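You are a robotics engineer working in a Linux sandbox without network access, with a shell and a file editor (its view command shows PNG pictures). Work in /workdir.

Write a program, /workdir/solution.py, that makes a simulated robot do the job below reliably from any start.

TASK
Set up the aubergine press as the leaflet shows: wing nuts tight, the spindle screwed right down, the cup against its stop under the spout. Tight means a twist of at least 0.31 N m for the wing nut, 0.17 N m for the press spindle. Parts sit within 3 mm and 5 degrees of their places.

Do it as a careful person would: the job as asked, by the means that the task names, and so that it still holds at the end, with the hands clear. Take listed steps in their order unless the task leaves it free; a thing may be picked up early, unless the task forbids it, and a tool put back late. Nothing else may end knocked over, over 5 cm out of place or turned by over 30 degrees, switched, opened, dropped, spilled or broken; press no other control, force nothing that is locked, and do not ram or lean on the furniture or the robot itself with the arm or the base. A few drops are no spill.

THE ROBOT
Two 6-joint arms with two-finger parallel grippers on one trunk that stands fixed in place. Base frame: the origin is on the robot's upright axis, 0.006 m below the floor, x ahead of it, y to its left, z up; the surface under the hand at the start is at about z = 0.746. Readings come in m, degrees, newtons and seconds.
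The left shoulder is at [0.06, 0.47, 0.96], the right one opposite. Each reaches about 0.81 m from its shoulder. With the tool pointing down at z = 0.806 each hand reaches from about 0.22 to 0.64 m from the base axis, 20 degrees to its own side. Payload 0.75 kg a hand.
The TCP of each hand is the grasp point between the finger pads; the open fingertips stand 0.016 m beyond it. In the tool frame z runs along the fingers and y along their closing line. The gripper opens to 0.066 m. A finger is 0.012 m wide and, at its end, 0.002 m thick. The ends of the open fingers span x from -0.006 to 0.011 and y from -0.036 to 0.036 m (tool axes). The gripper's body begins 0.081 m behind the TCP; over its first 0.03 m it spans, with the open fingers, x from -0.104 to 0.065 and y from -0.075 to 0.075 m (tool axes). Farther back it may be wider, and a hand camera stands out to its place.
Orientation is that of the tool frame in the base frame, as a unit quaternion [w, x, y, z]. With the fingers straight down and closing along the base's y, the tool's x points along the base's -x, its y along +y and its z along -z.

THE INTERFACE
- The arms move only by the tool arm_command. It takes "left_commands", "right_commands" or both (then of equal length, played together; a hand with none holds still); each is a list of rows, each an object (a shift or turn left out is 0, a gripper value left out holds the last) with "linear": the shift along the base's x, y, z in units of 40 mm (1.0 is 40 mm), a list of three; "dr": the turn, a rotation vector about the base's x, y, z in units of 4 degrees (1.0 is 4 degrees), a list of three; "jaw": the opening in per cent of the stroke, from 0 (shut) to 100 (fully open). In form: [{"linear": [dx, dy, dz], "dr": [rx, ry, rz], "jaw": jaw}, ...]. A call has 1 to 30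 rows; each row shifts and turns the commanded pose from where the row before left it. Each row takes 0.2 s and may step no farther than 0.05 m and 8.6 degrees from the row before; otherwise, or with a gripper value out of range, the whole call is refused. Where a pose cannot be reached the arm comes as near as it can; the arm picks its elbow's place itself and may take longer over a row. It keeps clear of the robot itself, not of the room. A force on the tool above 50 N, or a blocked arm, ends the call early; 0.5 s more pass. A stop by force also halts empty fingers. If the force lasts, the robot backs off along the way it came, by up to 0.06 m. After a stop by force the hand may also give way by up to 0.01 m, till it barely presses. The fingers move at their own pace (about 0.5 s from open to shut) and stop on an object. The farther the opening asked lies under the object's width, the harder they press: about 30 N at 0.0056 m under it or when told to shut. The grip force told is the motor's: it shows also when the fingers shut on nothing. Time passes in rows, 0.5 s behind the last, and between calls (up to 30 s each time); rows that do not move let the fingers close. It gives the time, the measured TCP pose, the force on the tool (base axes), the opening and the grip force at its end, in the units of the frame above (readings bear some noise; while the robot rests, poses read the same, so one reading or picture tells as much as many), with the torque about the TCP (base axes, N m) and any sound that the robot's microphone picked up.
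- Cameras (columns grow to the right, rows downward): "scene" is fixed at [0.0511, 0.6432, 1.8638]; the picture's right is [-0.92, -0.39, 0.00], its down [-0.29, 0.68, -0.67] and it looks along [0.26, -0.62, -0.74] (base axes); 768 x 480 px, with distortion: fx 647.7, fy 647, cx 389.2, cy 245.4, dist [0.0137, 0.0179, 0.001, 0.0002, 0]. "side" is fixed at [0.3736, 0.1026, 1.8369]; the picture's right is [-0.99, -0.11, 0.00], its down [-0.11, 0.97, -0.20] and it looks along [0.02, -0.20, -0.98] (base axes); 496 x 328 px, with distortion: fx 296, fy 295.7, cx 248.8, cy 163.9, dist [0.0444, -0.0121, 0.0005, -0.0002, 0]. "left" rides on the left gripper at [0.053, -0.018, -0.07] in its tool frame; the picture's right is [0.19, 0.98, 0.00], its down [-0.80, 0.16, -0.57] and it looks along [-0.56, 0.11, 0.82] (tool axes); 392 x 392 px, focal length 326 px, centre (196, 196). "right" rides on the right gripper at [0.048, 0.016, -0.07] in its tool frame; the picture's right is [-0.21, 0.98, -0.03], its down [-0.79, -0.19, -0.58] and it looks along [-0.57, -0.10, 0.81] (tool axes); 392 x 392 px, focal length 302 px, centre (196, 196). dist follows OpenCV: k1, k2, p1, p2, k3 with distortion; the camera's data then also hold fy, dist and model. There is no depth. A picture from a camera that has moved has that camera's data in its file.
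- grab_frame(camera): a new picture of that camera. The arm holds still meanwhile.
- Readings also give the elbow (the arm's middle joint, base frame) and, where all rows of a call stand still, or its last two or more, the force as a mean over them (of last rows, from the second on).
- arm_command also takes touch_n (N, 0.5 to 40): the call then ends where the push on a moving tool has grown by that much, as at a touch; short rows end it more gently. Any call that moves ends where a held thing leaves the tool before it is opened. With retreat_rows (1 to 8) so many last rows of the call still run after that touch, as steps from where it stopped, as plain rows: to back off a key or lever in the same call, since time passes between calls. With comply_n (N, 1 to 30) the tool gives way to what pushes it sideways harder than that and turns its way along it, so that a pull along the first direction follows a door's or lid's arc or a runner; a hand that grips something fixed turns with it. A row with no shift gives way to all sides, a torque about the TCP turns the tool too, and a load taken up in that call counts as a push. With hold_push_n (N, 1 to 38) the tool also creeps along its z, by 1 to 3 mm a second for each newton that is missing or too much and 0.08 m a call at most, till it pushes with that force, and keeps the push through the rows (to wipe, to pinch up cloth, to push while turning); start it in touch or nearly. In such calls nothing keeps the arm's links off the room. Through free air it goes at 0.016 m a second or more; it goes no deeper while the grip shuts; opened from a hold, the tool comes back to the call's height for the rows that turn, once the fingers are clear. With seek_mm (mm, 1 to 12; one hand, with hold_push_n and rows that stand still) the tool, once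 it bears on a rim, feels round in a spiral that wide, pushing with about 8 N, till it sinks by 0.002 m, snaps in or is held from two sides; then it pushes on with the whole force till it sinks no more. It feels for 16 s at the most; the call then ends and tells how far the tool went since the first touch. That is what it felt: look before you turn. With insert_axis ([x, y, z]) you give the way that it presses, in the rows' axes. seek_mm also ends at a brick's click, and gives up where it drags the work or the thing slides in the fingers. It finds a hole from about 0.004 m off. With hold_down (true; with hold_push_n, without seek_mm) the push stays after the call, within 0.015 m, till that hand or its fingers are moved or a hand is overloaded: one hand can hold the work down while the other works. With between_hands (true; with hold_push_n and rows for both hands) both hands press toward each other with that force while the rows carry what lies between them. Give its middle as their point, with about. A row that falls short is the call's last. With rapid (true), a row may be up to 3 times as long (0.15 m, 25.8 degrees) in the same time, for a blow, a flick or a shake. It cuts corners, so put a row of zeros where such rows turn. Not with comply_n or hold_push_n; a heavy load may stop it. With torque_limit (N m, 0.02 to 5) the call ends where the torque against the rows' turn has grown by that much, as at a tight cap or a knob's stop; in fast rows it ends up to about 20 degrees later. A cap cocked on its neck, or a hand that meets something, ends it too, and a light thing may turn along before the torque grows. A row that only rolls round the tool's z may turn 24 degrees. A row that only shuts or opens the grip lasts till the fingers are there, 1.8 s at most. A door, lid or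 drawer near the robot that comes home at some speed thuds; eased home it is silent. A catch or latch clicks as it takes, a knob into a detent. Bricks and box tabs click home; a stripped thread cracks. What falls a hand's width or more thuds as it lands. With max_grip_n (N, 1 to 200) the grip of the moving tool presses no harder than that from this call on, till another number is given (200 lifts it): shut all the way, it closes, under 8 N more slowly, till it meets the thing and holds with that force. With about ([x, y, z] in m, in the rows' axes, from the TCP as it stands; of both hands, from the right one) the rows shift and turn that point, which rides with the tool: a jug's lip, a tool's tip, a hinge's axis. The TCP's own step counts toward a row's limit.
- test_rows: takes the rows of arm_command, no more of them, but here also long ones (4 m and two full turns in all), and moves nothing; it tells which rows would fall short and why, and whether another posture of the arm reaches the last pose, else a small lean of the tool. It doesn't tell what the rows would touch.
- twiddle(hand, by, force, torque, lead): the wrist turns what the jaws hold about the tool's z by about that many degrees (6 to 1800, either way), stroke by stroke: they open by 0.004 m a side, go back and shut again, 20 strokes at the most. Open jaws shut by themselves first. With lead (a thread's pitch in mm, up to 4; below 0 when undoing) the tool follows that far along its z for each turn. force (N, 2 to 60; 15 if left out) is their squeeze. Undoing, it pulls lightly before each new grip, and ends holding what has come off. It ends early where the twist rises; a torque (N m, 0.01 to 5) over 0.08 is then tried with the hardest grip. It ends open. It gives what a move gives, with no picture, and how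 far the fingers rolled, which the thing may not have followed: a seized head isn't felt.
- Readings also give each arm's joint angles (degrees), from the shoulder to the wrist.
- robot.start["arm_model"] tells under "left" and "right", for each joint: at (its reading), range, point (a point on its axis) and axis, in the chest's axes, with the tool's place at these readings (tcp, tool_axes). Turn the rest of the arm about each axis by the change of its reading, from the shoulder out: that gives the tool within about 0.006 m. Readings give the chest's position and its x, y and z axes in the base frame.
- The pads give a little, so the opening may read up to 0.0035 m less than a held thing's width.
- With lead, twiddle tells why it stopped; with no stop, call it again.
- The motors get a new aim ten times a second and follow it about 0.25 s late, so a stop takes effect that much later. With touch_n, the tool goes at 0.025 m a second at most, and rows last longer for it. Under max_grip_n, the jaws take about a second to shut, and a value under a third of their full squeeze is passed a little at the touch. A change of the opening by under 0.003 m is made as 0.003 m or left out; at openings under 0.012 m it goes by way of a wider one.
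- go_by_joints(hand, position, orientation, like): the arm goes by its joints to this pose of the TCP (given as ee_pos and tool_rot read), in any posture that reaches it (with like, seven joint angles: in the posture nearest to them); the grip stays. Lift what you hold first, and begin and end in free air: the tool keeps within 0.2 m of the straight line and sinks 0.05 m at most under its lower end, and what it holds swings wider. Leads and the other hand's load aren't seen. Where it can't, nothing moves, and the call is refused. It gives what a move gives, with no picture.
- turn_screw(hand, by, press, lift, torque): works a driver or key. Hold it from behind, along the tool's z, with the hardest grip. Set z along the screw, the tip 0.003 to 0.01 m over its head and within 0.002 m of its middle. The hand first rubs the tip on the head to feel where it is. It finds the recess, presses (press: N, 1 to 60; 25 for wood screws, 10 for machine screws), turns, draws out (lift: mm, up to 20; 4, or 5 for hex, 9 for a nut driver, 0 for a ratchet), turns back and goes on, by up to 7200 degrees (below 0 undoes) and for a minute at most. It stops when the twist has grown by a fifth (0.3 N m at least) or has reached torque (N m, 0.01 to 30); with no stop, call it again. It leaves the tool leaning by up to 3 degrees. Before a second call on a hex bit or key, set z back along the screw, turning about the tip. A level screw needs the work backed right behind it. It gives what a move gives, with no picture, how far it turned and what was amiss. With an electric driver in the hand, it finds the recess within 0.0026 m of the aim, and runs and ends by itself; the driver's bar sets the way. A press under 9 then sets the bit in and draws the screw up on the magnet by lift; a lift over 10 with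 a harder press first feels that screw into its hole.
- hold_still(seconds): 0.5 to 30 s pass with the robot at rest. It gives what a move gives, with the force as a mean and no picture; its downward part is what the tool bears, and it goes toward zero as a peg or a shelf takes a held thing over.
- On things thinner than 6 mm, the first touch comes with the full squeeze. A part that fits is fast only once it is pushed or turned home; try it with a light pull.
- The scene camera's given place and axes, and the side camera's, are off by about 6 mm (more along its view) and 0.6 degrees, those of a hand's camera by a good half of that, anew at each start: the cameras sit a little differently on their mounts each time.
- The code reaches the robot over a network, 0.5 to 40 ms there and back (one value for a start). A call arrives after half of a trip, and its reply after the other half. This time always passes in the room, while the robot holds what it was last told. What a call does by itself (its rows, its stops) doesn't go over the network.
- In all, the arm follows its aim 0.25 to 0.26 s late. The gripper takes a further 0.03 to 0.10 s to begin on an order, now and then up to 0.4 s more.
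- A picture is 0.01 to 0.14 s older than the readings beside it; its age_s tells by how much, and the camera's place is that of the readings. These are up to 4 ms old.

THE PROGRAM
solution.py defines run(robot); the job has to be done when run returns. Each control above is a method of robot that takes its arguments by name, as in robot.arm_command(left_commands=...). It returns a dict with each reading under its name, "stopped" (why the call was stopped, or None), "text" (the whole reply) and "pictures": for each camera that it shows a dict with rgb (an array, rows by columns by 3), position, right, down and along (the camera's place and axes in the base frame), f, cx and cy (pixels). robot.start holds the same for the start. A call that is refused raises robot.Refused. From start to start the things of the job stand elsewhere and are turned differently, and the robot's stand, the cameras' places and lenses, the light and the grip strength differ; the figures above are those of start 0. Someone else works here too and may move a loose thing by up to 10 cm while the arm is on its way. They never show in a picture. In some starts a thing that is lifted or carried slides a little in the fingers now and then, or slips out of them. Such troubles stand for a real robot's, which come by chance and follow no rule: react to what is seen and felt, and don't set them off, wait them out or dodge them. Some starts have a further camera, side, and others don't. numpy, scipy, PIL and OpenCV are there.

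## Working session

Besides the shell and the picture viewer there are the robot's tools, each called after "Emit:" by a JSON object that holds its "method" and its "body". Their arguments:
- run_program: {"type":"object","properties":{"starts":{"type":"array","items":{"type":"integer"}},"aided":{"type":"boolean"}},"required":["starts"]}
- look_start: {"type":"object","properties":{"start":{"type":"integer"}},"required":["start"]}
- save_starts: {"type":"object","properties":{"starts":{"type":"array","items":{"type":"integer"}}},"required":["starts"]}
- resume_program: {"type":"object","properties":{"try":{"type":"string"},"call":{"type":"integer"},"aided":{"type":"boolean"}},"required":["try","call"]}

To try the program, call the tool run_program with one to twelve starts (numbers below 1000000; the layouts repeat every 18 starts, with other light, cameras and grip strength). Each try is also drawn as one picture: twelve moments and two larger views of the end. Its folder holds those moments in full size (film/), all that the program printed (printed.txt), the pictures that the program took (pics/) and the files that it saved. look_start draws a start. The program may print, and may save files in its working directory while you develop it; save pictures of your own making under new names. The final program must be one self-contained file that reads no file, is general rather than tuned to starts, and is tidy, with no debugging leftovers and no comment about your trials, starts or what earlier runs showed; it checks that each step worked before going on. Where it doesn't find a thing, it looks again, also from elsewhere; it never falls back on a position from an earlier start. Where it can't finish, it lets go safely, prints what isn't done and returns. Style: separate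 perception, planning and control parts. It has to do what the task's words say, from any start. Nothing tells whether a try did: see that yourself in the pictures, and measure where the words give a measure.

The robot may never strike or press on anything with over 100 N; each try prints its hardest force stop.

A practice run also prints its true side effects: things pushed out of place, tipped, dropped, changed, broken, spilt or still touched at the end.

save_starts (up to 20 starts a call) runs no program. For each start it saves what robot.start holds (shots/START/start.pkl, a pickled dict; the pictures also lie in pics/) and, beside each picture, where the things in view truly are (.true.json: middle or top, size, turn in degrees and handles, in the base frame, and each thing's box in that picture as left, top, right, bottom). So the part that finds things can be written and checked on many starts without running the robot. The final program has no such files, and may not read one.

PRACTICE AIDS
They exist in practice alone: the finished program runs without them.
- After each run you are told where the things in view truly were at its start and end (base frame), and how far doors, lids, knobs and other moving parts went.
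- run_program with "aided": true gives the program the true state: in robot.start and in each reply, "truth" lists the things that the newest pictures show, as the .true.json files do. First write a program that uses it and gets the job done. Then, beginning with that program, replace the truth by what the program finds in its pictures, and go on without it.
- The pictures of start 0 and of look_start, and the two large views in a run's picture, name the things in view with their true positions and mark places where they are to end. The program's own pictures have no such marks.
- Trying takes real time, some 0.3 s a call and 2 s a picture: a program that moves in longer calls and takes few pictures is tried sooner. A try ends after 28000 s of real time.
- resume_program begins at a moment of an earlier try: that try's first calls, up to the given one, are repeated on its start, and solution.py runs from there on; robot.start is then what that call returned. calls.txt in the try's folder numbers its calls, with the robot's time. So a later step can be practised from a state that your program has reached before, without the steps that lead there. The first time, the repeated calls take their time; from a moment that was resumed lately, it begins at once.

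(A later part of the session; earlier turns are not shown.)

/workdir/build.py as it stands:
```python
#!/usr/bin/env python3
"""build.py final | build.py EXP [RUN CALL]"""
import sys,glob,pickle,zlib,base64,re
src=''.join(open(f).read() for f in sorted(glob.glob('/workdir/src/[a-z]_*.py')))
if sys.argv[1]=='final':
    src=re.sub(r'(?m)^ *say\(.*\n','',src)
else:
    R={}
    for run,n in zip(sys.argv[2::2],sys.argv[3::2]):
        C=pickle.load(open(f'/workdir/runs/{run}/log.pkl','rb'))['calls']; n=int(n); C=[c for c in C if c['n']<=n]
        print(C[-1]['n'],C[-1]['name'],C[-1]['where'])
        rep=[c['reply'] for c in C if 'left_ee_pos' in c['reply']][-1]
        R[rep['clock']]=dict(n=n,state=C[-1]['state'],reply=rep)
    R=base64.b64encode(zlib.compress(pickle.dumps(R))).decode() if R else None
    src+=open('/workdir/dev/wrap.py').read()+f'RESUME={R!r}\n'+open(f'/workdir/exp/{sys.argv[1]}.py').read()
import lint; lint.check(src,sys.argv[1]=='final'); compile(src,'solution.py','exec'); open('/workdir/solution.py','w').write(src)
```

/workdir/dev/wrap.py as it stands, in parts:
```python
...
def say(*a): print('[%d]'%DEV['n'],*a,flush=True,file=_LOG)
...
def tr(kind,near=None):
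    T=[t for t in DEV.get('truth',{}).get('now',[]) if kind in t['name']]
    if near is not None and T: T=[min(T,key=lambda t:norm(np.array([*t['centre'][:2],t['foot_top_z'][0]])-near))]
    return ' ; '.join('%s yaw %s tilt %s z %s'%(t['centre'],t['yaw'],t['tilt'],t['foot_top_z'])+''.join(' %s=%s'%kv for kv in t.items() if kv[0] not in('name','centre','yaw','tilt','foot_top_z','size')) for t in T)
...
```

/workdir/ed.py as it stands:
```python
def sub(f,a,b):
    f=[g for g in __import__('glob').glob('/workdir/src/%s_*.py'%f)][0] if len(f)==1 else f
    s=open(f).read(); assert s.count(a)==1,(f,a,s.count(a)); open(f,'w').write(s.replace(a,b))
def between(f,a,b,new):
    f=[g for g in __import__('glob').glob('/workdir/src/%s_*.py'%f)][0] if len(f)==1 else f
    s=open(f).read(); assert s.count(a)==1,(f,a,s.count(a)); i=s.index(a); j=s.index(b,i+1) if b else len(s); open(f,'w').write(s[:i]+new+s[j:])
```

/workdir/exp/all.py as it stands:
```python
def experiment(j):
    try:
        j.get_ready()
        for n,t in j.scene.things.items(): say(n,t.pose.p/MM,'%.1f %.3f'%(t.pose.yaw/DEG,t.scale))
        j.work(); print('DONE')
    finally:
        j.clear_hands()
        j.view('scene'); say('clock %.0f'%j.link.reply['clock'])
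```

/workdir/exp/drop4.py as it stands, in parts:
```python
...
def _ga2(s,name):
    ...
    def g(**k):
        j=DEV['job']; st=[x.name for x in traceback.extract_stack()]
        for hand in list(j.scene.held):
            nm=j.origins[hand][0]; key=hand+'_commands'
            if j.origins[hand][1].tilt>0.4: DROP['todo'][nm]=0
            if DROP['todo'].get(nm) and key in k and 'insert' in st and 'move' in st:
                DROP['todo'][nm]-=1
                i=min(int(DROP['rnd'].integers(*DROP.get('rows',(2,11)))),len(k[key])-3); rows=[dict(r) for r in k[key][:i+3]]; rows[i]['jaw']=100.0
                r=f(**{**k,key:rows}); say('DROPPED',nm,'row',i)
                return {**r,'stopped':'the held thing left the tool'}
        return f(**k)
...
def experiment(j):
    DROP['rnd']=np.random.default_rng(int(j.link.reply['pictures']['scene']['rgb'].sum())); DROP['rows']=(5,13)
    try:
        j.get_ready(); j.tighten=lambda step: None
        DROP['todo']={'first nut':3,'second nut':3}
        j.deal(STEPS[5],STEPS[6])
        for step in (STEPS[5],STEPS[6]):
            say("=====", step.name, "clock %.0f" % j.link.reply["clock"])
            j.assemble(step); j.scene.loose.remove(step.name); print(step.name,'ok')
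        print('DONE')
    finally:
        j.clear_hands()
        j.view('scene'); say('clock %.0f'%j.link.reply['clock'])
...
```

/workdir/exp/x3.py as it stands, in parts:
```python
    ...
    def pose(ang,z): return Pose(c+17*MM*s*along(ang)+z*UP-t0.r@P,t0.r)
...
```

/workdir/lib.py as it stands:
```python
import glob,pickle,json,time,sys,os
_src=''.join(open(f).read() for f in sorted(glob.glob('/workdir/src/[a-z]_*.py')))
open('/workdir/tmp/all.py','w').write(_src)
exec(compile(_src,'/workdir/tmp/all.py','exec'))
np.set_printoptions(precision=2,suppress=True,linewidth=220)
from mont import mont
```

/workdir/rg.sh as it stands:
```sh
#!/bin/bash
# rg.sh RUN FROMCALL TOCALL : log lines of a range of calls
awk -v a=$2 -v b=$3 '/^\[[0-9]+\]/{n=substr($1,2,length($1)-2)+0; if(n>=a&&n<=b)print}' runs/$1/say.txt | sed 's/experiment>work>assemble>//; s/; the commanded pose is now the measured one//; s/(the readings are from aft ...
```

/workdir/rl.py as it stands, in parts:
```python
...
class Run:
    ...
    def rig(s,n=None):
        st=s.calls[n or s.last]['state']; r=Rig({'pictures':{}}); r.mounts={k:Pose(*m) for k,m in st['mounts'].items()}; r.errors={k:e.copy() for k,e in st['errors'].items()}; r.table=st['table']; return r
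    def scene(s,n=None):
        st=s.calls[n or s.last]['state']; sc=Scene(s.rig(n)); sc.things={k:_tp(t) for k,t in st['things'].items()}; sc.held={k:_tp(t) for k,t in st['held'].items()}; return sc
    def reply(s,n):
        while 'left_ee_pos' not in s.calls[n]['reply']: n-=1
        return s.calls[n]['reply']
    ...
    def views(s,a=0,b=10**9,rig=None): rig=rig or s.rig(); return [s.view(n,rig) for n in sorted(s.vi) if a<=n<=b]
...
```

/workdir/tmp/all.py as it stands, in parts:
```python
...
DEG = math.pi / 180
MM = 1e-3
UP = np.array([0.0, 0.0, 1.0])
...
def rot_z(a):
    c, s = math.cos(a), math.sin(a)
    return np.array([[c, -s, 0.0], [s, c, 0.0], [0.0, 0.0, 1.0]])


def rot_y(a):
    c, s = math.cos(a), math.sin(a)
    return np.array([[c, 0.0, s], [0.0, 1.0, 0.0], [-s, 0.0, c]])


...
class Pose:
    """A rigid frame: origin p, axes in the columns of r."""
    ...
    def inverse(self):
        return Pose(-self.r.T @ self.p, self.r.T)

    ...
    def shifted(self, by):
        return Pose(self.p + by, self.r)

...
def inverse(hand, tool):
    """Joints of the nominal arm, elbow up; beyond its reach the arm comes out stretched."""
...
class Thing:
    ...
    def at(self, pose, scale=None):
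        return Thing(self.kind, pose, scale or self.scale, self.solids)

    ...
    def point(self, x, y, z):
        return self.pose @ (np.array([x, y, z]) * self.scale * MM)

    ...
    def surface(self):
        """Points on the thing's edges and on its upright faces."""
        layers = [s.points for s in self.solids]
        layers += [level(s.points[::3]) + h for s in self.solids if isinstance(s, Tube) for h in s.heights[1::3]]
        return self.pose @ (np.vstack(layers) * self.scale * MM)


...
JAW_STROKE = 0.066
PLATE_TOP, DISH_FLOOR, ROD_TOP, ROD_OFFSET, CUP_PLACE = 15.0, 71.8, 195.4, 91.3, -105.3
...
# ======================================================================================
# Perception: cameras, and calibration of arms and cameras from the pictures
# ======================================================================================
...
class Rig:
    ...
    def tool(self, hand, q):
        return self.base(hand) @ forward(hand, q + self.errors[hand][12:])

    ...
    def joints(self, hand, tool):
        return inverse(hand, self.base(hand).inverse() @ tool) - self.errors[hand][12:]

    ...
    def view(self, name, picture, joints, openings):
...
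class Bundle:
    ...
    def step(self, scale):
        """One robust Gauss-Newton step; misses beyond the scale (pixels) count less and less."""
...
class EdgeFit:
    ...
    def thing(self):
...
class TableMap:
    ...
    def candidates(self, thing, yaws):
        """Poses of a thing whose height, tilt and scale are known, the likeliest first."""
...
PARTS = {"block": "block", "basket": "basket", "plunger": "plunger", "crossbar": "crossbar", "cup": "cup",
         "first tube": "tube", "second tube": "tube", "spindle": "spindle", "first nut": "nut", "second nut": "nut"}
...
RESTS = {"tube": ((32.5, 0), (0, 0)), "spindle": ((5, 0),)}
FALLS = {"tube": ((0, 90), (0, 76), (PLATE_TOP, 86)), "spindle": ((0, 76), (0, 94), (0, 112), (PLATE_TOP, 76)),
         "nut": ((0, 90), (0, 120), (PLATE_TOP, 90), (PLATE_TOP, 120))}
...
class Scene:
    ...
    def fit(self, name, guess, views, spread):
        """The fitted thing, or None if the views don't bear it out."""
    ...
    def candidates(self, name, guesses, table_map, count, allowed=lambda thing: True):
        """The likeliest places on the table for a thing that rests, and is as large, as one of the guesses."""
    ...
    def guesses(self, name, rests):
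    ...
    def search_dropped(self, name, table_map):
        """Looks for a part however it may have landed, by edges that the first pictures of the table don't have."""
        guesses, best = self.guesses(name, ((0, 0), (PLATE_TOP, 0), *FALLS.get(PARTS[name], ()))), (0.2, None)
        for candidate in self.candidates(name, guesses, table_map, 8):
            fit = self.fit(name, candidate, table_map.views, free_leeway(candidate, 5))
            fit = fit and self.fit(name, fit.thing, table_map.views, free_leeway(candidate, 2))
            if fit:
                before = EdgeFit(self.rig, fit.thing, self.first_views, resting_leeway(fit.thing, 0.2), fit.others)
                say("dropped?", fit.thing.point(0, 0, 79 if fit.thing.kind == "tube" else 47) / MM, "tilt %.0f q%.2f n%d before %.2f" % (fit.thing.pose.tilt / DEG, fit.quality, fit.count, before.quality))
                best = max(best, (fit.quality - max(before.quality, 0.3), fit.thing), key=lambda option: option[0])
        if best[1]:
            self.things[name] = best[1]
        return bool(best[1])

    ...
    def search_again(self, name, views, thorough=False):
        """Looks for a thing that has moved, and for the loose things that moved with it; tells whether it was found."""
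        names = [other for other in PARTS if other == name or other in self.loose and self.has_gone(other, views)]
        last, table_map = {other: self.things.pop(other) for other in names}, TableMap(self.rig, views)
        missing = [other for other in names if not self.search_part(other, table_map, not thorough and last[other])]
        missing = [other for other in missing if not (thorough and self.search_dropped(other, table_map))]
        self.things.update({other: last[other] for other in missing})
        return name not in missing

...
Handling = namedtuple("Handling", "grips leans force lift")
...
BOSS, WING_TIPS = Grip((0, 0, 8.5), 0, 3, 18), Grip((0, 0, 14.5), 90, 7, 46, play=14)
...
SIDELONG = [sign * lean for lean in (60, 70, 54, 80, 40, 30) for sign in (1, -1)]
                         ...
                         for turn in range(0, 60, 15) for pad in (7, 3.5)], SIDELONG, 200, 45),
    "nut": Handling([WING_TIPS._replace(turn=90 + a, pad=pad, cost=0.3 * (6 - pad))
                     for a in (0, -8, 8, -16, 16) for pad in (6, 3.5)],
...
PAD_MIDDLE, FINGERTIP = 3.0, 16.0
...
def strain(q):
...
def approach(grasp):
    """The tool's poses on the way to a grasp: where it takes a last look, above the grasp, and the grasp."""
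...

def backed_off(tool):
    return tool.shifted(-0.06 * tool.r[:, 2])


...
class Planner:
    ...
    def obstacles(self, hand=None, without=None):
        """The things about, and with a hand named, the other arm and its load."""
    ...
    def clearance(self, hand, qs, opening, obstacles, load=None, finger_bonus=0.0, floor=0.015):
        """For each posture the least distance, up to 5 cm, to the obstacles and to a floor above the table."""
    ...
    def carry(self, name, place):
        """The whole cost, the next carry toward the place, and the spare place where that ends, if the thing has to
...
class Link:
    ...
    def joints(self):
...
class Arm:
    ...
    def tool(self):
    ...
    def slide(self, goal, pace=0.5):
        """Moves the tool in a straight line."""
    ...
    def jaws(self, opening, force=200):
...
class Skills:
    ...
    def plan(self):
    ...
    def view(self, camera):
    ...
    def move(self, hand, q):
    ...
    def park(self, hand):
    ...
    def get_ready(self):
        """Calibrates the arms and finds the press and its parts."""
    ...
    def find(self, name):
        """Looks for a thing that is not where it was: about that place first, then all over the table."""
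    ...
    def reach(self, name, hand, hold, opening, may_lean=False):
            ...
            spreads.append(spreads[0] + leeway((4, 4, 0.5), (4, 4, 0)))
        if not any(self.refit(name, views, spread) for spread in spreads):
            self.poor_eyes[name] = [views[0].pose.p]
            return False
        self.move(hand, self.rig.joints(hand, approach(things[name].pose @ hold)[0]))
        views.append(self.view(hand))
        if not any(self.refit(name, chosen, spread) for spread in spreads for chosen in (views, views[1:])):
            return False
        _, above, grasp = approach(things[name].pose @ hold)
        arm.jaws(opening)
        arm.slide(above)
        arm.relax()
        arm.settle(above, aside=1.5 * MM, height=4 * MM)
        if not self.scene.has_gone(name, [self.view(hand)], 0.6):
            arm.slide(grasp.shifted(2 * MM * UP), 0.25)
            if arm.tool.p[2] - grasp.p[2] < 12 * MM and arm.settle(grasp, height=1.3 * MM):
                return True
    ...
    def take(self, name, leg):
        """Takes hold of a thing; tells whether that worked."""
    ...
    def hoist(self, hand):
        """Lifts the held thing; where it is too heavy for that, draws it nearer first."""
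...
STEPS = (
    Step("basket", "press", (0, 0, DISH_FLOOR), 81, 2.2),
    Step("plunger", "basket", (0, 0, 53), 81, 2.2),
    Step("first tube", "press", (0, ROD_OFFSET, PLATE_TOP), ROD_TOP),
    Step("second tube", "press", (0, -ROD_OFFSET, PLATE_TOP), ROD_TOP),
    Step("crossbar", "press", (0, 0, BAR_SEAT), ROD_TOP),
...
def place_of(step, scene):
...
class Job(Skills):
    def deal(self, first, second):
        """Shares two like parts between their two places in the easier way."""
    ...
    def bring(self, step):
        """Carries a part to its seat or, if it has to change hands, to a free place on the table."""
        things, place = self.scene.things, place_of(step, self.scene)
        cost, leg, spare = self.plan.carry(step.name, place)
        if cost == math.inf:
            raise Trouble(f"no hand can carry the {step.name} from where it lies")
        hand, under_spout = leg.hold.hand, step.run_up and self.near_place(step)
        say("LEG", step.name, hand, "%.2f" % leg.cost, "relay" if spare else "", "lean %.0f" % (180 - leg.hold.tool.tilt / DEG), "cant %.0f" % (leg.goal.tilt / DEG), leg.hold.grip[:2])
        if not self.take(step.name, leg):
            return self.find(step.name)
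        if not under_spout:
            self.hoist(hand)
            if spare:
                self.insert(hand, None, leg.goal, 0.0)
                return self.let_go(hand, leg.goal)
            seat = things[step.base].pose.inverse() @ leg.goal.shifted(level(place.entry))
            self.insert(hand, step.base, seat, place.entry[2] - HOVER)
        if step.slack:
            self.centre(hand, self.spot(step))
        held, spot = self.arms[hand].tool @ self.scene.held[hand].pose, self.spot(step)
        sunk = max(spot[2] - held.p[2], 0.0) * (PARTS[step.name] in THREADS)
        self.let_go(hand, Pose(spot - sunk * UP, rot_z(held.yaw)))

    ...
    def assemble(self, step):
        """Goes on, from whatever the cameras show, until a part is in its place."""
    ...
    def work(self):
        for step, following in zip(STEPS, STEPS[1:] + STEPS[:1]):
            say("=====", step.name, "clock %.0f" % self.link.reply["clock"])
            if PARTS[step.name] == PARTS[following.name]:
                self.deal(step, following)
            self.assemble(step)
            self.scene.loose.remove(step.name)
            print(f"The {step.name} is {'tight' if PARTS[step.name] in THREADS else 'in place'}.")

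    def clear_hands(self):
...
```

```bash
cd /workdir && cat > tmp/e.py <<'EOF'
from ed import *
between('f', '''    "nut": Handling([WING_TIPS._replace(turn=90 + a, pad''', "}\nTHREADS", '''    "nut": Handling([WING_TIPS._replace(turn=90 + a, pad=8.5) for a in (0, -19, 19)],
                    SIDELONG + [sign * lean for lean in (46, 105, 125, 145) for sign in (1, -1)], 200, 30),
''')
sub('f', '''def backed_off(''', '''def kept_above(tool, opening, floor):
    """The tool's pose, raised as far as it takes to keep the fingertips off this floor."""
    tips = np.array([(x * MM, side * opening / 2, FINGERTIP * MM) for x in (-3, 9) for side in (-1, 1)])
    return tool.shifted(max(floor + 0.3 * MM - (tool @ tips)[:, 2].min(), 0.0) * UP)


def backed_off(''')
sub('h', "_, above, grasp = approach(things[name].pose @ hold)", "_, above, grasp = approach(kept_above(things[name].pose @ hold, opening, self.rig.table))")
sub('e', "not thorough and last[other])]", "last[other])]")
sub('e', """        guesses, best = self.guesses(name, ((0, 0), (PLATE_TOP, 0), *FALLS.get(PARTS[name], ()))), (0.2, None)
        for candidate in self.candidates(name, guesses, table_map, 8):
""", """        kind, best = PARTS[name], (0.2, None)
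        rests = sorted({(0, 0), (PLATE_TOP, 0), *RESTS.get(kind, ()), *FALLS.get(kind, ())})
        for candidate in self.candidates(name, self.guesses(name, rests), table_map, 8):
""")
sub('i', """        if cost == math.inf:
""", """        if cost == math.inf:
            self.find(step.name)
""")
EOF
PYTHONPATH=. python3 tmp/e.py; ./rg.sh 038_start3 85 153 | tail -12;  ./rg.sh 038_start1 148 237 | tail -32
```

```text
[96] fit#84 tube [90, 92, 94, 95, 96] q0.73 n255 d [-0.12 0.08 -0.09] [-0.08 0.15 -0. ]
[96] fit#85 spindle [90, 92, 94, 95, 96] q0.72 n63 d [ 0.12 -0.56 0.24] [0. 0. 0.75]
[96] fit#86 nut [90, 92, 94, 95, 96] q0.78 n648 d [0.17 0.17 0.29] [ 0. 0. -0.15]
[96] fit#87 nut [90, 92, 94, 95, 96] q0.42 n699 d [-0.83 -5.3 0.13] [ 0. 0. -6.24]
[96] fit#88 nut [90, 92, 94, 95, 96] q0.43 n332 d [-14.42 6.06 0.24] [ 0. -0. -5.93]
[96] fit#89 nut [90, 92, 94, 95, 96] q0.43 n208 d [-7.84 -1.42 -0.1 ] [-0. -0. 0.16]
[96] fit#90 nut [90, 92, 94, 95, 96] q0.47 n294 d [ 9.77 1.99 -0.7 ] [-0. 0. -6.88]
[153] FOUND [ 300.56 -179.04 744.11] tilt 0
[153] MISHAP no hand can carry the first nut from where it lies
[153] MISHAP no hand can carry the first nut from where it lies
[153] MISHAP no hand can carry the first nut from where it lies
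[153] MISHAP no hand can carry the first nut from where it lies
[157] fit#126 crossbar [151, 153, 155, 156, 157] q0.80 n261 d [0.3 0.69 0.09] [-0. 0. 0.53]
[157] fit#127 cup [151, 153, 155, 156, 157] q0.90 n1098 d [ 0.27 0.09 -0.1 ] [ 0. -0. 0.]
[157] fit#128 tube [151, 153, 155, 156, 157] q0.90 n178 d [ 0.01 -0.26 -0. ] [-0.29 0.02 -0. ]
[157] fit#129 tube [151, 153, 155, 156, 157] q0.86 n166 d [ 0.19 1. -0.07] [ 0.2 -0.01 -0. ]
[157] fit#130 spindle [151, 153, 155, 156, 157] q0.71 n40 d [ 0.62 -0.18 0.02] [0. 0. 2.11]
[157] fit#131 nut [151, 153, 155, 156, 157] q0.79 n528 d [ 0.15 0.22 -0.29] [ 0. 0. -0.09]
[157] fit#132 nut [151, 153, 155, 156, 157] q0.43 n687 d [-0.61 -1.1 -0.69] [ -0. 0. -13.52]
[157] fit#133 nut [151, 153, 155, 156, 157] q0.42 n457 d [ 7.26 -1.34 -0.75] [-0. 0. 9.81]
[157] fit#134 nut [151, 153, 155, 156, 157] q0.45 n223 d [-9.82 9.46 0.06] [-0. -0. 3.28]
[157] fit#135 nut [151, 153, 155, 156, 157] q0.34 n576 d [9.48 3.46 0.15] [-0. -0. 13.19]
[214] dropped? [ 364.4 -668.38 791.25] tilt 17 q0.56 n190 before 0.53
[214] dropped? [416.28 368.94 792.19] tilt 1 q0.78 n299 before 0.78
[214] dropped? [524.3 375.67 740.73] tilt 117 q0.80 n1077 before 0.30
[214] dropped? [524.31 375.67 740.72] tilt 117 q0.80 n1080 before 0.30
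[214] dropped? [792.88 63.41 740.41] tilt 135 q0.51 n2130 before 0.51
[214] dropped? [524.3 375.67 740.72] tilt 117 q0.80 n1079 before 0.30
[214] dropped? [436.86 11.01 780.19] tilt 74 q0.49 n899 before 0.48
[214] dropped? [385.45 350.24 754.54] tilt 98 q0.49 n390 before 0.45
[214] dropped? [440.5 368.41 752.81] tilt 112 q0.55 n458 before 0.55
[214] dropped? [524.3 375.67 740.73] tilt 117 q0.80 n1077 before 0.30
[214] dropped? [389.92 382.6 742.95] tilt 126 q0.49 n446 before 0.49
[214] dropped? [ 309.21 -693.38 731.97] tilt 150 q0.51 n254 before 0.51
[214] FOUND [553.05 367.02 755.72] tilt 117
[214] LEG first nut left 2.34 lean 70 cant 0 ((0, 0, 14.5), 106)
[217] fit#223 nut [217] q0.73 n131 d [-0.74 -1.06 2.85] [-0.28 -2.16 -1.68]
[217] fit#224 nut [217] q0.73 n128 d [-0.73 -0.94 2.94] [14.89 -6.42 7.56]
[217] fit#225 nut [217] q0.74 n130 d [-0.74 -1.12 2.73] [-15.54 2.74 -10.66]
[219] fit#226 nut [217, 219] q0.74 n242 d [ 0.39 0.82 -1.74] [-0.77 0.2 0.1 ]
[219] fit#227 nut [217, 219] q0.74 n243 d [ 0.41 0.8 -1.73] [15.59 -5.29 9.49]
[219] fit#228 nut [217, 219] q0.74 n239 d [ 0.38 0.83 -1.74] [-17.19 5.65 -9.34]
[224] fit#229 nut [224] q0.71 n100 d [-1.55 0.02 0.38] [-0.03 0.56 0.22]
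[237] REACH failed [-1.88 -0.14 -8.75]
```

```bash
cd /workdir && cat > tmp/e.py <<'EOF'
from ed import *
between('f', 'def kept_above(', 'def backed_off(', '''def grasp_pose(thing, hold, opening):
    """The tool's pose for this hold, raised as far as it takes to keep the fingertips off what the thing rests on."""
    tool, tips = thing.pose @ hold, [(x * MM, y * opening, FINGERTIP * MM) for x in (-3, 9) for y in (-0.5, 0.5)]
    return tool.shifted(max(thing.surface()[:, 2].min() - (tool @ np.array(tips))[:, 2].min(), 0.0) * UP)


''')
sub('h', "approach(kept_above(things[name].pose @ hold, opening, self.rig.table))", "approach(grasp_pose(things[name], hold, opening))")
sub('e', 'fit.thing.point(0, 0, 79 if fit.thing.kind == "tube" else 47)', 'fit.thing.surface().mean(0)')
EOF
PYTHONPATH=. python3 tmp/e.py; cat > tmp/t.py <<'EOF'
from rl import *
import lib
lib.say=print
R=Run('038_start3'); sc=R.scene(96); rig=sc.rig; sc.first_views=R.views(0,60,rig)
t0=time.time(); print(sc.search_again('first nut',R.views(97,153,rig),True),time.time()-t0); t=sc.things['first nut']; print(t.point(0,0,11.2),t.pose.tilt/DEG,t.pose.r[2,0]/DEG)
EOF
./py tmp/t.py; sed -i "s/DROP\['rows'\]=(5,13)/DROP['rows']=(6,13)/; s/rows\[i\]\['jaw'\]=100.0/rows[i]['jaw']=100.0/" exp/drop4.py
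```

```text
dropped? [ 300.92 -174.88  739.82] tilt 3 q0.58 n440 before 0.59
dropped? [457.32 321.52 741.56] tilt 90 q0.82 n1010 before 0.30
dropped? [457.31 321.51 741.58] tilt 90 q0.82 n1010 before 0.30
dropped? [455.33 146.45 748.81] tilt 97 q0.61 n68 before 0.61
dropped? [789.51  84.47 758.06] tilt 52 q0.72 n1470 before 0.71
dropped? [590.98 232.06 743.74] tilt 2 q0.78 n1065 before 0.79
dropped? [585.87 233.36 751.46] tilt 117 q0.61 n1128 before 0.60
dropped? [457.31 321.51 741.58] tilt 90 q0.82 n1010 before 0.30
dropped? [580.9  218.37 760.02] tilt 84 q0.49 n1457 before 0.48
dropped? [586.95 232.8  752.25] tilt 139 q0.59 n1040 before 0.57
dropped? [457.28 321.48 741.63] tilt 90 q0.82 n1009 before 0.30
dropped? [582.31 219.93 747.89] tilt 112 q0.49 n1285 before 0.49
dropped? [551.67  46.04 751.19] tilt 135 q0.53 n1292 before 0.52
dropped? [555.92  62.97 748.17] tilt 153 q0.50 n1043 before 0.48
True 23.10194754600525
[0.46 0.32 0.74] 89.91388287839246 -17.13976572110064
```

```bash
cd /workdir && cat > exp/drop4.py <<'EOF'
def topple(j,step,rnd):
    for _ in range(4):
        cost,leg,spare=j.plan.carry(step.name,place_of(step,j.scene)); h=leg.hold.hand; a=j.arms[h]
        if not j.take(step.name,leg): j.find(step.name); continue
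        try:
            j.hoist(h); held=j.scene.held[h].pose; p=(a.tool@held).p
            for _ in range(3000):
                r=rot_z(rnd.uniform(0,6.28))@rot_y(rnd.uniform(70,110)*DEG)@rot_z(rnd.choice([-90,90])*DEG+rnd.normal(0,0.5))
                tool=Pose(p+0.015*UP,r)@held.inverse(); q=j.rig.joints(h,tool)
                if strain(q)<2 and j.plan.clearance(h,[q],0.066,j.plan.obstacles(h),floor=0)[0]>0.005: break
            j.move(h,q)
        except Trouble as e: say('topple trouble',e)
        a.jaws(JAW_STROKE); t=j.scene.held.pop(h); j.scene.things[step.name]=t.at(a.tool@t.pose); a.load=0
        with suppress(Trouble): a.slide(a.tool.shifted(0.03*UP))
        j.park(h); j.view('scene'); say('DROPPED',tr('nut'))
        j.find(step.name)
        if j.scene.things[step.name].fallen: return
def experiment(j):
    rnd=np.random.default_rng(int(j.link.reply['pictures']['scene']['rgb'].sum()))
    try:
        j.get_ready(); j.tighten=lambda step: None
        j.deal(STEPS[5],STEPS[6])
        for step in (STEPS[5],STEPS[6]):
            say("=====", step.name, "clock %.0f" % j.link.reply["clock"])
            try:
                topple(j,step,rnd)
                j.assemble(step); j.scene.loose.remove(step.name); print(step.name,'ok')
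            except Trouble as e: print(step.name,'FAILED',e); j.clear_hands()
        print('DONE')
    finally:
        j.clear_hands()
        j.view('scene'); say('clock %.0f'%j.link.reply['clock'])
_find=Skills.find
def _find2(s,name):
    s.view('scene'); say('FIND',name,tr('nut'))
    _find(s,name); t=s.scene.things[name]; say('FOUND',t.point(0,0,11.2)/MM,'tilt %.0f'%(t.pose.tilt/DEG))
Skills.find=_find2
EOF
python3 build.py drop4
```

```text
ATTR? {'_replace', 'pt', 'detectAndCompute'}
```

Emit:
{"method": "run_program", "body": {"starts": [1,2,3,6,8,9,10], "aided": true}}

```text
start 1: the program ran to its end; ended at 472 s after 221 calls; force stops 0; side effects: none; picture: runs/039_start1/film.png
truly, at the start (base frame, m): press basket middle [0.434, 0.27, 0.787], turned -88.0 degrees; wooden plunger middle [0.599, 0.257, 0.771], turned -132.0 degrees; spacer tube middle [0.595, -0.256, 0.854], turned -71.0 degrees; spacer tube middle [0.608, -0.285, 0.854], turned -45.0 degrees; crossbar middle [0.411, -0.335, 0.758], turned -99.0 degrees; drip cup middle [0.698, 0.388, 0.768], turned -85.0 degrees; wing nut middle [0.534, 0.389, 0.76], turned -93.0 degrees; wing nut middle [0.414, 0.369, 0.76], turned -86.0 degrees; press spindle middle [0.558, -0.359, 0.799], turned -144.0 degrees
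truly, at the end (base frame, m): press basket middle [0.434, 0.27, 0.787], turned -88.0 degrees; wooden plunger middle [0.599, 0.257, 0.771], turned -132.0 degrees; spacer tube middle [0.595, -0.256, 0.854], turned -71.0 degrees; spacer tube middle [0.608, -0.285, 0.854], turned -45.0 degrees; crossbar middle [0.411, -0.335, 0.758], turned -99.0 degrees; drip cup middle [0.698, 0.388, 0.768], turned -85.0 degrees; wing nut middle [0.552, 0.408, 0.757], turned -33.0 degrees; wing nut middle [0.414, 0.369, 0.76], turned -86.0 degrees; press spindle middle [0.558, -0.359, 0.799], turned -144.0 degrees
FAILED 221 AttributeError("'NoneType' object has no attribute 'hand'") topple

start 2: the program ran to its end; ended at 1847 s after 838 calls; force stops 0; side effects: none; picture: runs/039_start2/film.png
truly, at the start (base frame, m): press basket middle [0.447, 0.251, 0.782], turned -106.0 degrees; wooden plunger middle [0.553, 0.268, 0.765], turned -73.0 degrees; spacer tube middle [0.591, -0.214, 0.853], turned 52.0 degrees; spacer tube middle [0.579, -0.283, 0.853], turned -96.0 degrees; crossbar middle [0.357, -0.278, 0.751], turned -111.0 degrees; drip cup middle [0.67, 0.247, 0.762], turned -57.0 degrees; wing nut middle [0.428, 0.354, 0.753], turned -96.0 degrees; wing nut middle [0.528, 0.385, 0.753], turned -51.0 degrees; press spindle middle [0.569, -0.331, 0.795], turned -172.0 degrees
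truly, at the end (base frame, m): press basket middle [0.447, 0.251, 0.782], turned -106.0 degrees; wooden plunger middle [0.553, 0.268, 0.765], turned -73.0 degrees; spacer tube middle [0.591, -0.214, 0.853], turned 52.0 degrees; spacer tube middle [0.579, -0.283, 0.853], turned -96.0 degrees; crossbar middle [0.357, -0.278, 0.751], turned -111.0 degrees; drip cup middle [0.67, 0.247, 0.762], turned -57.0 degrees; wing nut middle [0.575, 0.109, 0.949], turned 62.0 degrees; wing nut middle [0.477, -0.034, 0.766], turned 35.0 degrees; press spindle middle [0.569, -0.331, 0.795], turned -172.0 degrees
first nut ok
second nut FAILED no hand can carry the second nut from where it lies
DONE

start 3: the program ran to its end; ended at 1075 s after 489 calls; force stops 0; side effects: none; picture: runs/039_start3/film.png
truly, at the start (base frame, m): press basket middle [0.425, 0.126, 0.773], turned -99.0 degrees; wooden plunger middle [0.556, 0.109, 0.756], turned -90.0 degrees; spacer tube middle [0.541, -0.276, 0.844], turned 108.0 degrees; spacer tube middle [0.549, -0.353, 0.844], turned 123.0 degrees; crossbar middle [0.331, -0.251, 0.742], turned -83.0 degrees; drip cup middle [0.682, 0.294, 0.753], turned -100.0 degrees; wing nut middle [0.59, 0.233, 0.744], turned -103.0 degrees; wing nut middle [0.476, 0.308, 0.744], turned -123.0 degrees; press spindle middle [0.558, -0.405, 0.786], turned 75.0 degrees
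truly, at the end (base frame, m): press basket middle [0.425, 0.126, 0.773], turned -99.0 degrees; wooden plunger middle [0.556, 0.109, 0.756], turned -90.0 degrees; spacer tube middle [0.541, -0.276, 0.844], turned 108.0 degrees; spacer tube middle [0.549, -0.353, 0.844], turned 123.0 degrees; crossbar middle [0.331, -0.251, 0.742], turned -83.0 degrees; drip cup middle [0.682, 0.294, 0.753], turned -100.0 degrees; wing nut middle [0.543, -0.171, 0.94], turned -139.0 degrees; wing nut middle [0.567, 0.009, 0.94], turned -89.0 degrees; press spindle middle [0.558, -0.405, 0.786], turned 75.0 degrees
first nut ok
second nut ok
DONE

start 6: the program ran to its end; ended at 743 s after 337 calls; force stops 0; side effects: none; picture: runs/039_start6/film.png
truly, at the start (base frame, m): press basket middle [0.398, 0.177, 0.777], turned -146.0 degrees; wooden plunger middle [0.671, 0.168, 0.76], turned -79.0 degrees; spacer tube middle [0.596, -0.232, 0.848], turned 1.0 degrees; spacer tube middle [0.639, -0.277, 0.848], turned -175.0 degrees; crossbar middle [0.428, -0.278, 0.746], turned -69.0 degrees; drip cup middle [0.582, 0.397, 0.757], turned -83.0 degrees; wing nut middle [0.556, 0.262, 0.748], turned -59.0 degrees; wing nut middle [0.456, 0.291, 0.748], turned -136.0 degrees; press spindle middle [0.641, -0.373, 0.79], turned 40.0 degrees; peg block middle [0.629, -0.313, 0.764], turned -78.0 degrees
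truly, at the end (base frame, m): press basket middle [0.398, 0.177, 0.777], turned -146.0 degrees; wooden plunger middle [0.671, 0.168, 0.76], turned -79.0 degrees; spacer tube middle [0.596, -0.232, 0.848], turned 1.0 degrees; spacer tube middle [0.639, -0.277, 0.848], turned -175.0 degrees; crossbar middle [0.428, -0.278, 0.746], turned -69.0 degrees; drip cup middle [0.582, 0.397, 0.757], turned -83.0 degrees; wing nut middle [0.595, 0.266, 0.745], turned 106.0 degrees; wing nut middle [0.557, 0.078, 0.946], turned -15.0 degrees; press spindle middle [0.641, -0.373, 0.79], turned 40.0 degrees
first nut ok
FAILED 337 AttributeError("'NoneType' object has no attribute 'hand'") topple

start 8: the program ran to its end; ended at 700 s after 307 calls; force stops 0; side effects: none; picture: runs/039_start8/film.png
truly, at the start (base frame, m): press basket middle [0.461, 0.164, 0.779], turned -69.0 degrees; wooden plunger middle [0.628, 0.173, 0.763], turned -83.0 degrees; spacer tube middle [0.559, -0.321, 0.845], turned -63.0 degrees; spacer tube middle [0.624, -0.355, 0.845], turned -111.0 degrees; crossbar middle [0.336, -0.257, 0.75], turned -110.0 degrees; drip cup middle [0.671, 0.266, 0.76], turned -71.0 degrees; wing nut middle [0.476, 0.356, 0.752], turned -48.0 degrees; wing nut middle [0.495, 0.259, 0.752], turned -108.0 degrees; press spindle middle [0.646, -0.431, 0.791], turned 159.0 degrees
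truly, at the end (base frame, m): press basket middle [0.461, 0.164, 0.779], turned -69.0 degrees; wooden plunger middle [0.628, 0.173, 0.763], turned -83.0 degrees; spacer tube middle [0.559, -0.321, 0.845], turned -63.0 degrees; spacer tube middle [0.624, -0.355, 0.845], turned -111.0 degrees; crossbar middle [0.336, -0.257, 0.75], turned -110.0 degrees; drip cup middle [0.671, 0.266, 0.76], turned -71.0 degrees; wing nut middle [0.481, 0.319, 0.752], turned 71.0 degrees; wing nut middle [0.557, 0.016, 0.936], turned 59.0 degrees; press spindle middle [0.646, -0.431, 0.791], turned 159.0 degrees
first nut ok
second nut FAILED the left arm has no free route
DONE

start 9: the program ran to its end; ended at 719 s after 307 calls; force stops 0; side effects: none; picture: runs/039_start9/film.png
truly, at the start (base frame, m): press basket middle [0.527, 0.127, 0.785], turned -65.0 degrees; wooden plunger middle [0.66, 0.046, 0.769], turned -95.0 degrees; spacer tube middle [0.576, -0.331, 0.854], turned 102.0 degrees; spacer tube middle [0.571, -0.363, 0.854], turned -37.0 degrees; crossbar middle [0.374, -0.39, 0.755], turned -80.0 degrees; drip cup middle [0.703, 0.176, 0.766], turned -60.0 degrees; wing nut middle [0.452, 0.176, 0.757], turned -51.0 degrees; wing nut middle [0.427, 0.131, 0.757], turned -135.0 degrees; press spindle middle [0.526, -0.45, 0.798], turned 128.0 degrees
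truly, at the end (base frame, m): press basket middle [0.527, 0.127, 0.785], turned -65.0 degrees; wooden plunger middle [0.66, 0.046, 0.769], turned -95.0 degrees; spacer tube middle [0.576, -0.331, 0.854], turned 102.0 degrees; spacer tube middle [0.571, -0.363, 0.854], turned -37.0 degrees; crossbar middle [0.374, -0.39, 0.755], turned -80.0 degrees; drip cup middle [0.703, 0.176, 0.766], turned -60.0 degrees; wing nut middle [0.474, 0.164, 0.754], turned 48.0 degrees; wing nut middle [0.559, -0.038, 0.947], turned 164.0 degrees; press spindle middle [0.526, -0.45, 0.798], turned 128.0 degrees; peg block middle [0.556, -0.4, 0.773], turned -121.0 degrees
first nut ok
FAILED 307 AttributeError("'NoneType' object has no attribute 'hand'") topple

start 10: the program ran to its end; ended at 1010 s after 464 calls; force stops 0; side effects: none; picture: runs/039_start10/film.png
truly, at the start (base frame, m): press basket middle [0.449, 0.197, 0.775], turned -118.0 degrees; wooden plunger middle [0.621, 0.241, 0.759], turned -88.0 degrees; spacer tube middle [0.552, -0.235, 0.841], turned 58.0 degrees; spacer tube middle [0.577, -0.254, 0.841], turned -81.0 degrees; crossbar middle [0.442, -0.301, 0.746], turned -97.0 degrees; drip cup middle [0.715, 0.271, 0.756], turned -59.0 degrees; wing nut middle [0.428, 0.324, 0.748], turned -102.0 degrees; wing nut middle [0.643, 0.345, 0.748], turned -124.0 degrees; press spindle middle [0.613, -0.331, 0.787], turned 9.0 degrees
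truly, at the end (base frame, m): press basket middle [0.449, 0.197, 0.775], turned -118.0 degrees; wooden plunger middle [0.621, 0.241, 0.759], turned -88.0 degrees; spacer tube middle [0.552, -0.235, 0.841], turned 58.0 degrees; spacer tube middle [0.577, -0.254, 0.841], turned -81.0 degrees; crossbar middle [0.442, -0.301, 0.746], turned -97.0 degrees; drip cup middle [0.715, 0.271, 0.756], turned -59.0 degrees; wing nut middle [0.581, 0.08, 0.931], turned 176.0 degrees; wing nut middle [0.575, -0.09, 0.931], turned -43.0 degrees; press spindle middle [0.613, -0.331, 0.787], turned 9.0 degrees
first nut ok
second nut ok
DONE
```

```bash
cd /workdir && for s in 1 2 3 6 8 9 10; do echo "## $s"; grep "=====\|topple t\|FIND\|FOUND\|LEG\|MISHAP\|REACH\|opening\|CHECK\|engage\|STOPPED" runs/039_start$s/say.txt | sed 's/  */ /g; s/ z \[[0-9., ]*\]//g; s/experiment>//; s/the commanded pose is now the measured one//' | cut -c1-150 | head -44; done
```

```text
## 1
[60] ===== first nut clock 114
[74] opening 16.0 for 16.9
[84] FIND first nut [0.552, 0.408, 0.757] yaw -33.0 tilt 119 ; [0.414, 0.369, 0.76] yaw -86.0 tilt 0
[150] FOUND [443.5 312.11 758.9 ] tilt 0
[154] FIND first nut [0.552, 0.408, 0.757] yaw -33.0 tilt 119 ; [0.414, 0.369, 0.76] yaw -86.0 tilt 0
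[220] FOUND [442.16 307.33 758.89] tilt 0
## 2
[62] ===== first nut clock 119
[75] opening 17.0 for 17.9
[84] FIND first nut [0.431, 0.322, 0.753] yaw 103.0 tilt 0 ; [0.528, 0.385, 0.753] yaw -51.0 tilt 0
[93] FOUND [431.39 322.57 753.65] tilt 0
[109] opening 17.0 for 17.9
[121] FIND first nut [0.435, 0.319, 0.753] yaw -45.0 tilt 0 ; [0.528, 0.385, 0.753] yaw -51.0 tilt 0
[131] FOUND [435.17 318.91 753.73] tilt 0
[144] opening 16.3 for 17.9
[154] FIND first nut [0.454, 0.325, 0.75] yaw 141.0 tilt 119 ; [0.528, 0.385, 0.753] yaw -51.0 tilt 0
[221] FOUND [453.96 324.89 748.53] tilt 117
[221] LEG first nut left 0.97 lean 80 cant 0 ((0, 0, 14.5), 90)
[234] opening 44.5 for 45.7
[263] engage -50 risen 0.2 [0.575, 0.109, 0.949] yaw 62.0 tilt 0 0.0445
[274] CHECK first nut [ 0.37 -0.03 -0.43] tilt 0.8 [0.575, 0.109, 0.949] yaw 62.0 tilt 0
[274] ===== second nut clock 603
[288] opening 17.0 for 17.9
[297] FIND second nut [0.575, 0.109, 0.949] yaw 62.0 tilt 0 ; [0.552, 0.356, 0.751] yaw 63.0 tilt 90
[364] FOUND [551.49 355.98 751.03] tilt 90
[364] LEG second nut left 52.05 lean 80 cant 0 ((0, 0, 14.5), 109)
[384] opening 11.6 for 45.7
[388] FIND second nut [0.575, 0.109, 0.949] yaw 62.0 tilt 0 ; [0.555, 0.373, 0.751] yaw 97.0 tilt 90
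[454] FOUND [554.74 372.34 750.95] tilt 91
[454] LEG second nut left 50.22 lean 80 cant 0 ((0, 0, 14.5), 109)
[467] opening 42.5 for 45.7
[468] STOPPED stopped in row 3 (left hand): the held thing left the tool;  assemble>bring>hoist>lift>slide>persist><lambda>>travel>follow
[469] MISHAP the left arm was stopped: stopped in row 3 (left hand): the held thing left the tool; 
[496] LEG second nut left 50.20 lean 80 cant 0 ((0, 0, 14.5), 109)
[508] opening 43.2 for 45.7
[531] engage -20 risen 20.9 [0.581, -0.072, 0.975] yaw 23.0 tilt 6 0.0403
[548] STOPPED stopped in row 2 (left hand): the held thing left the tool;  assemble>bring>insert>enter>lower>nudge
[549] MISHAP the left arm was stopped: stopped in row 2 (left hand): the held thing left the tool; 
[568] FIND second nut [0.575, 0.109, 0.949] yaw 62.0 tilt 0 ; [0.477, -0.034, 0.766] yaw 35.0 tilt 119
[636] FOUND [477.75 -33.75 766.45] tilt 118
[636] CHECK second nut [ -98.34 30.14 -165.87] tilt 118.5 [0.477, -0.034, 0.766] yaw 35.0 tilt 119
[637] FIND second nut [0.575, 0.109, 0.949] yaw 62.0 tilt 0 ; [0.477, -0.034, 0.766] yaw 35.0 tilt 119
[703] FOUND [477.55 -33.89 766.7 ] tilt 119
[703] MISHAP no hand can carry the second nut from where it lies
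[704] FIND second nut [0.575, 0.109, 0.949] yaw 62.0 tilt 0 ; [0.477, -0.034, 0.766] yaw 35.0 tilt 119
[770] FOUND [477.88 -33.8 766.32] tilt 118
[770] MISHAP no hand can carry the second nut from where it lies
[771] FIND second nut [0.575, 0.109, 0.949] yaw 62.0 tilt 0 ; [0.477, -0.034, 0.766] yaw 35.0 tilt 119
[837] FOUND [478.02 -33.91 766.35] tilt 119
[837] MISHAP no hand can carry the second nut from where it lies
## 3
[61] ===== first nut clock 113
[68] FIND first nut [0.59, 0.233, 0.744] yaw -103.0 tilt 0 ; [0.56, 0.326, 0.744] yaw -120.0 tilt 0
[77] FOUND [561.36 323.87 743.24] tilt 0
[92] opening 17.0 for 17.9
[104] FIND first nut [0.59, 0.233, 0.744] yaw -103.0 tilt 0 ; [0.566, 0.304, 0.744] yaw -22.0 tilt 0
[114] FOUND [567.05 301.86 742.91] tilt 0
[127] opening 16.3 for 17.9
[139] FIND first nut [0.59, 0.233, 0.744] yaw -103.0 tilt 0 ; [0.57, 0.309, 0.744] yaw -105.0 tilt 0
[149] FOUND [570.41 306.68 742.93] tilt 0
[161] opening 17.0 for 17.9
[170] FIND first nut [0.59, 0.233, 0.744] yaw -103.0 tilt 0 ; [0.566, 0.314, 0.744] yaw 3.0 tilt 0
[180] FOUND [566.54 311.75 742.96] tilt 0
[180] LEG first nut left 1.31 lean 46 cant 0 ((0, 0, 8.5), 14)
[194] opening 16.5 for 17.9
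[221] engage -40 risen 0.6 [0.566, 0.01, 0.94] yaw -89.0 tilt 0 0.0163
[232] CHECK first nut [-0.2 -0.15 -0.01] tilt 0.6 [0.567, 0.009, 0.94] yaw -89.0 tilt 0
[232] ===== second nut clock 509
[247] opening 17.0 for 17.9
[258] FIND second nut [0.584, 0.196, 0.741] yaw 155.0 tilt 119 ; [0.567, 0.009, 0.94] yaw -89.0 tilt 0
[326] FOUND [584.29 193.62 739.95] tilt 119
[327] FIND second nut [0.584, 0.196, 0.741] yaw 155.0 tilt 119 ; [0.567, 0.009, 0.94] yaw -89.0 tilt 0
[394] FOUND [584.27 193.61 740.11] tilt 119
[394] MISHAP no hand can carry the second nut from where it lies
[394] LEG second nut left 4.63 relay lean 125 cant 119 ((0, 0, 14.5), 90)
[406] opening 44.6 for 45.8
[433] LEG second nut right 0.77 lean 80 cant 0 ((0, 0, 14.5), 90)
[448] opening 44.6 for 45.8
[475] engage -60 risen 0.5 [0.543, -0.171, 0.94] yaw -139.0 tilt 0 0.0446
[487] CHECK second nut [ 0.01 -0.04 0.65] tilt 0.8 [0.543, -0.171, 0.94] yaw -139.0 tilt 0
## 6
[61] ===== first nut clock 117
[74] opening 17.2 for 18.0
[84] FIND first nut [0.556, 0.262, 0.748] yaw -59.0 tilt 0 ; [0.483, 0.248, 0.745] yaw 32.0 tilt 119
[151] FOUND [481.34 246.76 744.22] tilt 117
[151] LEG first nut left 3.67 relay lean 145 cant 117 ((0, 0, 14.5), 90)
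[165] opening 44.9 for 46.0
[193] LEG first nut left 0.92 lean 80 cant 0 ((0, 0, 14.5), 90)
[205] opening 44.9 for 46.0
[231] engage -35 risen 0.8 [0.557, 0.078, 0.946] yaw -15.0 tilt 0 0.0449
[243] CHECK first nut [ 0.1 -0.04 0.75] tilt 0.3 [0.557, 0.078, 0.946] yaw -15.0 tilt 0
[243] ===== second nut clock 536
[257] opening 17.2 for 18.0
[268] FIND second nut [0.595, 0.266, 0.745] yaw 106.0 tilt 119 ; [0.557, 0.078, 0.946] yaw -15.0 tilt 0
[336] FOUND [407.58 217.98 747.86] tilt 0
## 8
[61] ===== first nut clock 116
[75] opening 16.0 for 16.8
[84] FIND first nut [0.476, 0.356, 0.752] yaw -48.0 tilt 0 ; [0.478, 0.261, 0.752] yaw -13.0 tilt 0
[94] FOUND [482.17 258.63 751.87] tilt 0
[107] opening 41.7 for 43.0
[117] FIND first nut [0.476, 0.356, 0.752] yaw -48.0 tilt 0 ; [0.459, 0.293, 0.748] yaw -147.0 tilt 119
[184] FOUND [464.18 290.79 748.63] tilt 119
[184] LEG first nut left 2.63 lean 80 cant 0 ((0, 0, 14.5), 90)
[196] opening 41.7 for 43.0
[219] engage -35 risen 12.1 [0.561, 0.016, 0.948] yaw 59.0 tilt 0 0.0417
[242] engage -35 risen 0.4 [0.557, 0.016, 0.936] yaw 59.0 tilt 0 0.0417
[253] CHECK first nut [-0.12 0.05 0.47] tilt 0.3 [0.557, 0.016, 0.936] yaw 59.0 tilt 0
[253] ===== second nut clock 566
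[266] opening 16.0 for 16.8
[276] FIND second nut [0.471, 0.348, 0.752] yaw 58.0 tilt 0 ; [0.557, 0.016, 0.936] yaw 59.0 tilt 0
[286] FOUND [476.3 345.24 751.61] tilt 0
[298] opening 16.0 for 16.8
## 9
[61] ===== first nut clock 118
[75] opening 16.4 for 17.4
[88] FIND first nut [0.452, 0.176, 0.757] yaw -51.0 tilt 0 ; [0.432, 0.154, 0.757] yaw 96.0 tilt 0
[98] FOUND [440.82 173.61 756.06] tilt 0
[111] opening 43.1 for 44.3
[122] FIND first nut [0.474, 0.164, 0.754] yaw 48.0 tilt 119 ; [0.426, 0.115, 0.757] yaw 173.0 tilt 0
[132] FOUND [425.67 119.04 756.81] tilt 0
[144] opening 16.4 for 17.4
[154] FIND first nut [0.474, 0.164, 0.754] yaw 48.0 tilt 119 ; [0.436, 0.128, 0.757] yaw 95.0 tilt 0
[163] FOUND [434.92 133.27 756.93] tilt 0
[178] opening 15.8 for 17.4
[188] FIND first nut [0.474, 0.164, 0.754] yaw 48.0 tilt 119 ; [0.422, 0.131, 0.757] yaw -33.0 tilt 0
[198] FOUND [421.35 136.4 756.47] tilt 0
[198] LEG first nut left 0.04 relay lean 15 cant 0 ((0, 0, 8.5), 0)
[210] opening 16.4 for 17.4
[238] LEG first nut right 0.61 lean 40 cant 0 ((0, 0, 8.5), 0)
[252] opening 16.4 for 17.4
[277] engage -45 risen 0.3 [0.559, -0.038, 0.947] yaw 164.0 tilt 0 0.0155
[288] CHECK first nut [-0.2 -0.12 -0.05] tilt 0.4 [0.559, -0.038, 0.947] yaw 164.0 tilt 0
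[288] ===== second nut clock 660
[295] FIND second nut [0.474, 0.164, 0.754] yaw 48.0 tilt 119 ; [0.559, -0.038, 0.947] yaw 164.0 tilt 0
[304] FOUND [518.67 90.27 755.83] tilt 0
## 10
[61] ===== first nut clock 115
[76] opening 16.0 for 16.8
[86] FIND first nut [0.446, 0.3, 0.744] yaw -144.0 tilt 119 ; [0.643, 0.345, 0.748] yaw -124.0 tilt 0
[153] FOUND [450.14 299.64 743.88] tilt 118
[153] LEG first nut left 1.73 relay lean 125 cant 118 ((0, 0, 14.5), 90)
[167] opening 41.4 for 42.8
[197] LEG first nut left 0.86 lean 80 cant 0 ((0, 0, 14.5), 90)
[210] opening 41.4 for 42.8
[236] engage -35 risen 12.0 [0.58, 0.08, 0.944] yaw 176.0 tilt 4 0.0414
[262] engage -35 risen 0.3 [0.581, 0.08, 0.931] yaw 176.0 tilt 0 0.0414
[274] CHECK first nut [ 0.13 -0.7 -0.31] tilt 0.8 [0.581, 0.08, 0.931] yaw 176.0 tilt 0
[274] ===== second nut clock 597
[287] opening 16.0 for 16.8
[297] FIND second nut [0.581, 0.08, 0.931] yaw 176.0 tilt 0 ; [0.663, 0.384, 0.744] yaw -26.0 tilt 119
[364] FOUND [667.26 383.76 744.27] tilt 119
[364] LEG second nut left 4.51 relay lean 145 cant 119 ((0, 0, 14.5), 90)
[376] opening 41.4 for 42.8
[408] LEG second nut right 0.86 lean 80 cant 0 ((0, 0, 14.5), 90)
[423] opening 41.4 for 42.8
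[451] engage -40 risen 0.2 [0.575, -0.09, 0.931] yaw -43.0 tilt 0 0.0414
[462] CHECK second nut [ 0.04 0.05 -0.33] tilt 0.4 [0.575, -0.09, 0.931] yaw -43.0 tilt 0
```

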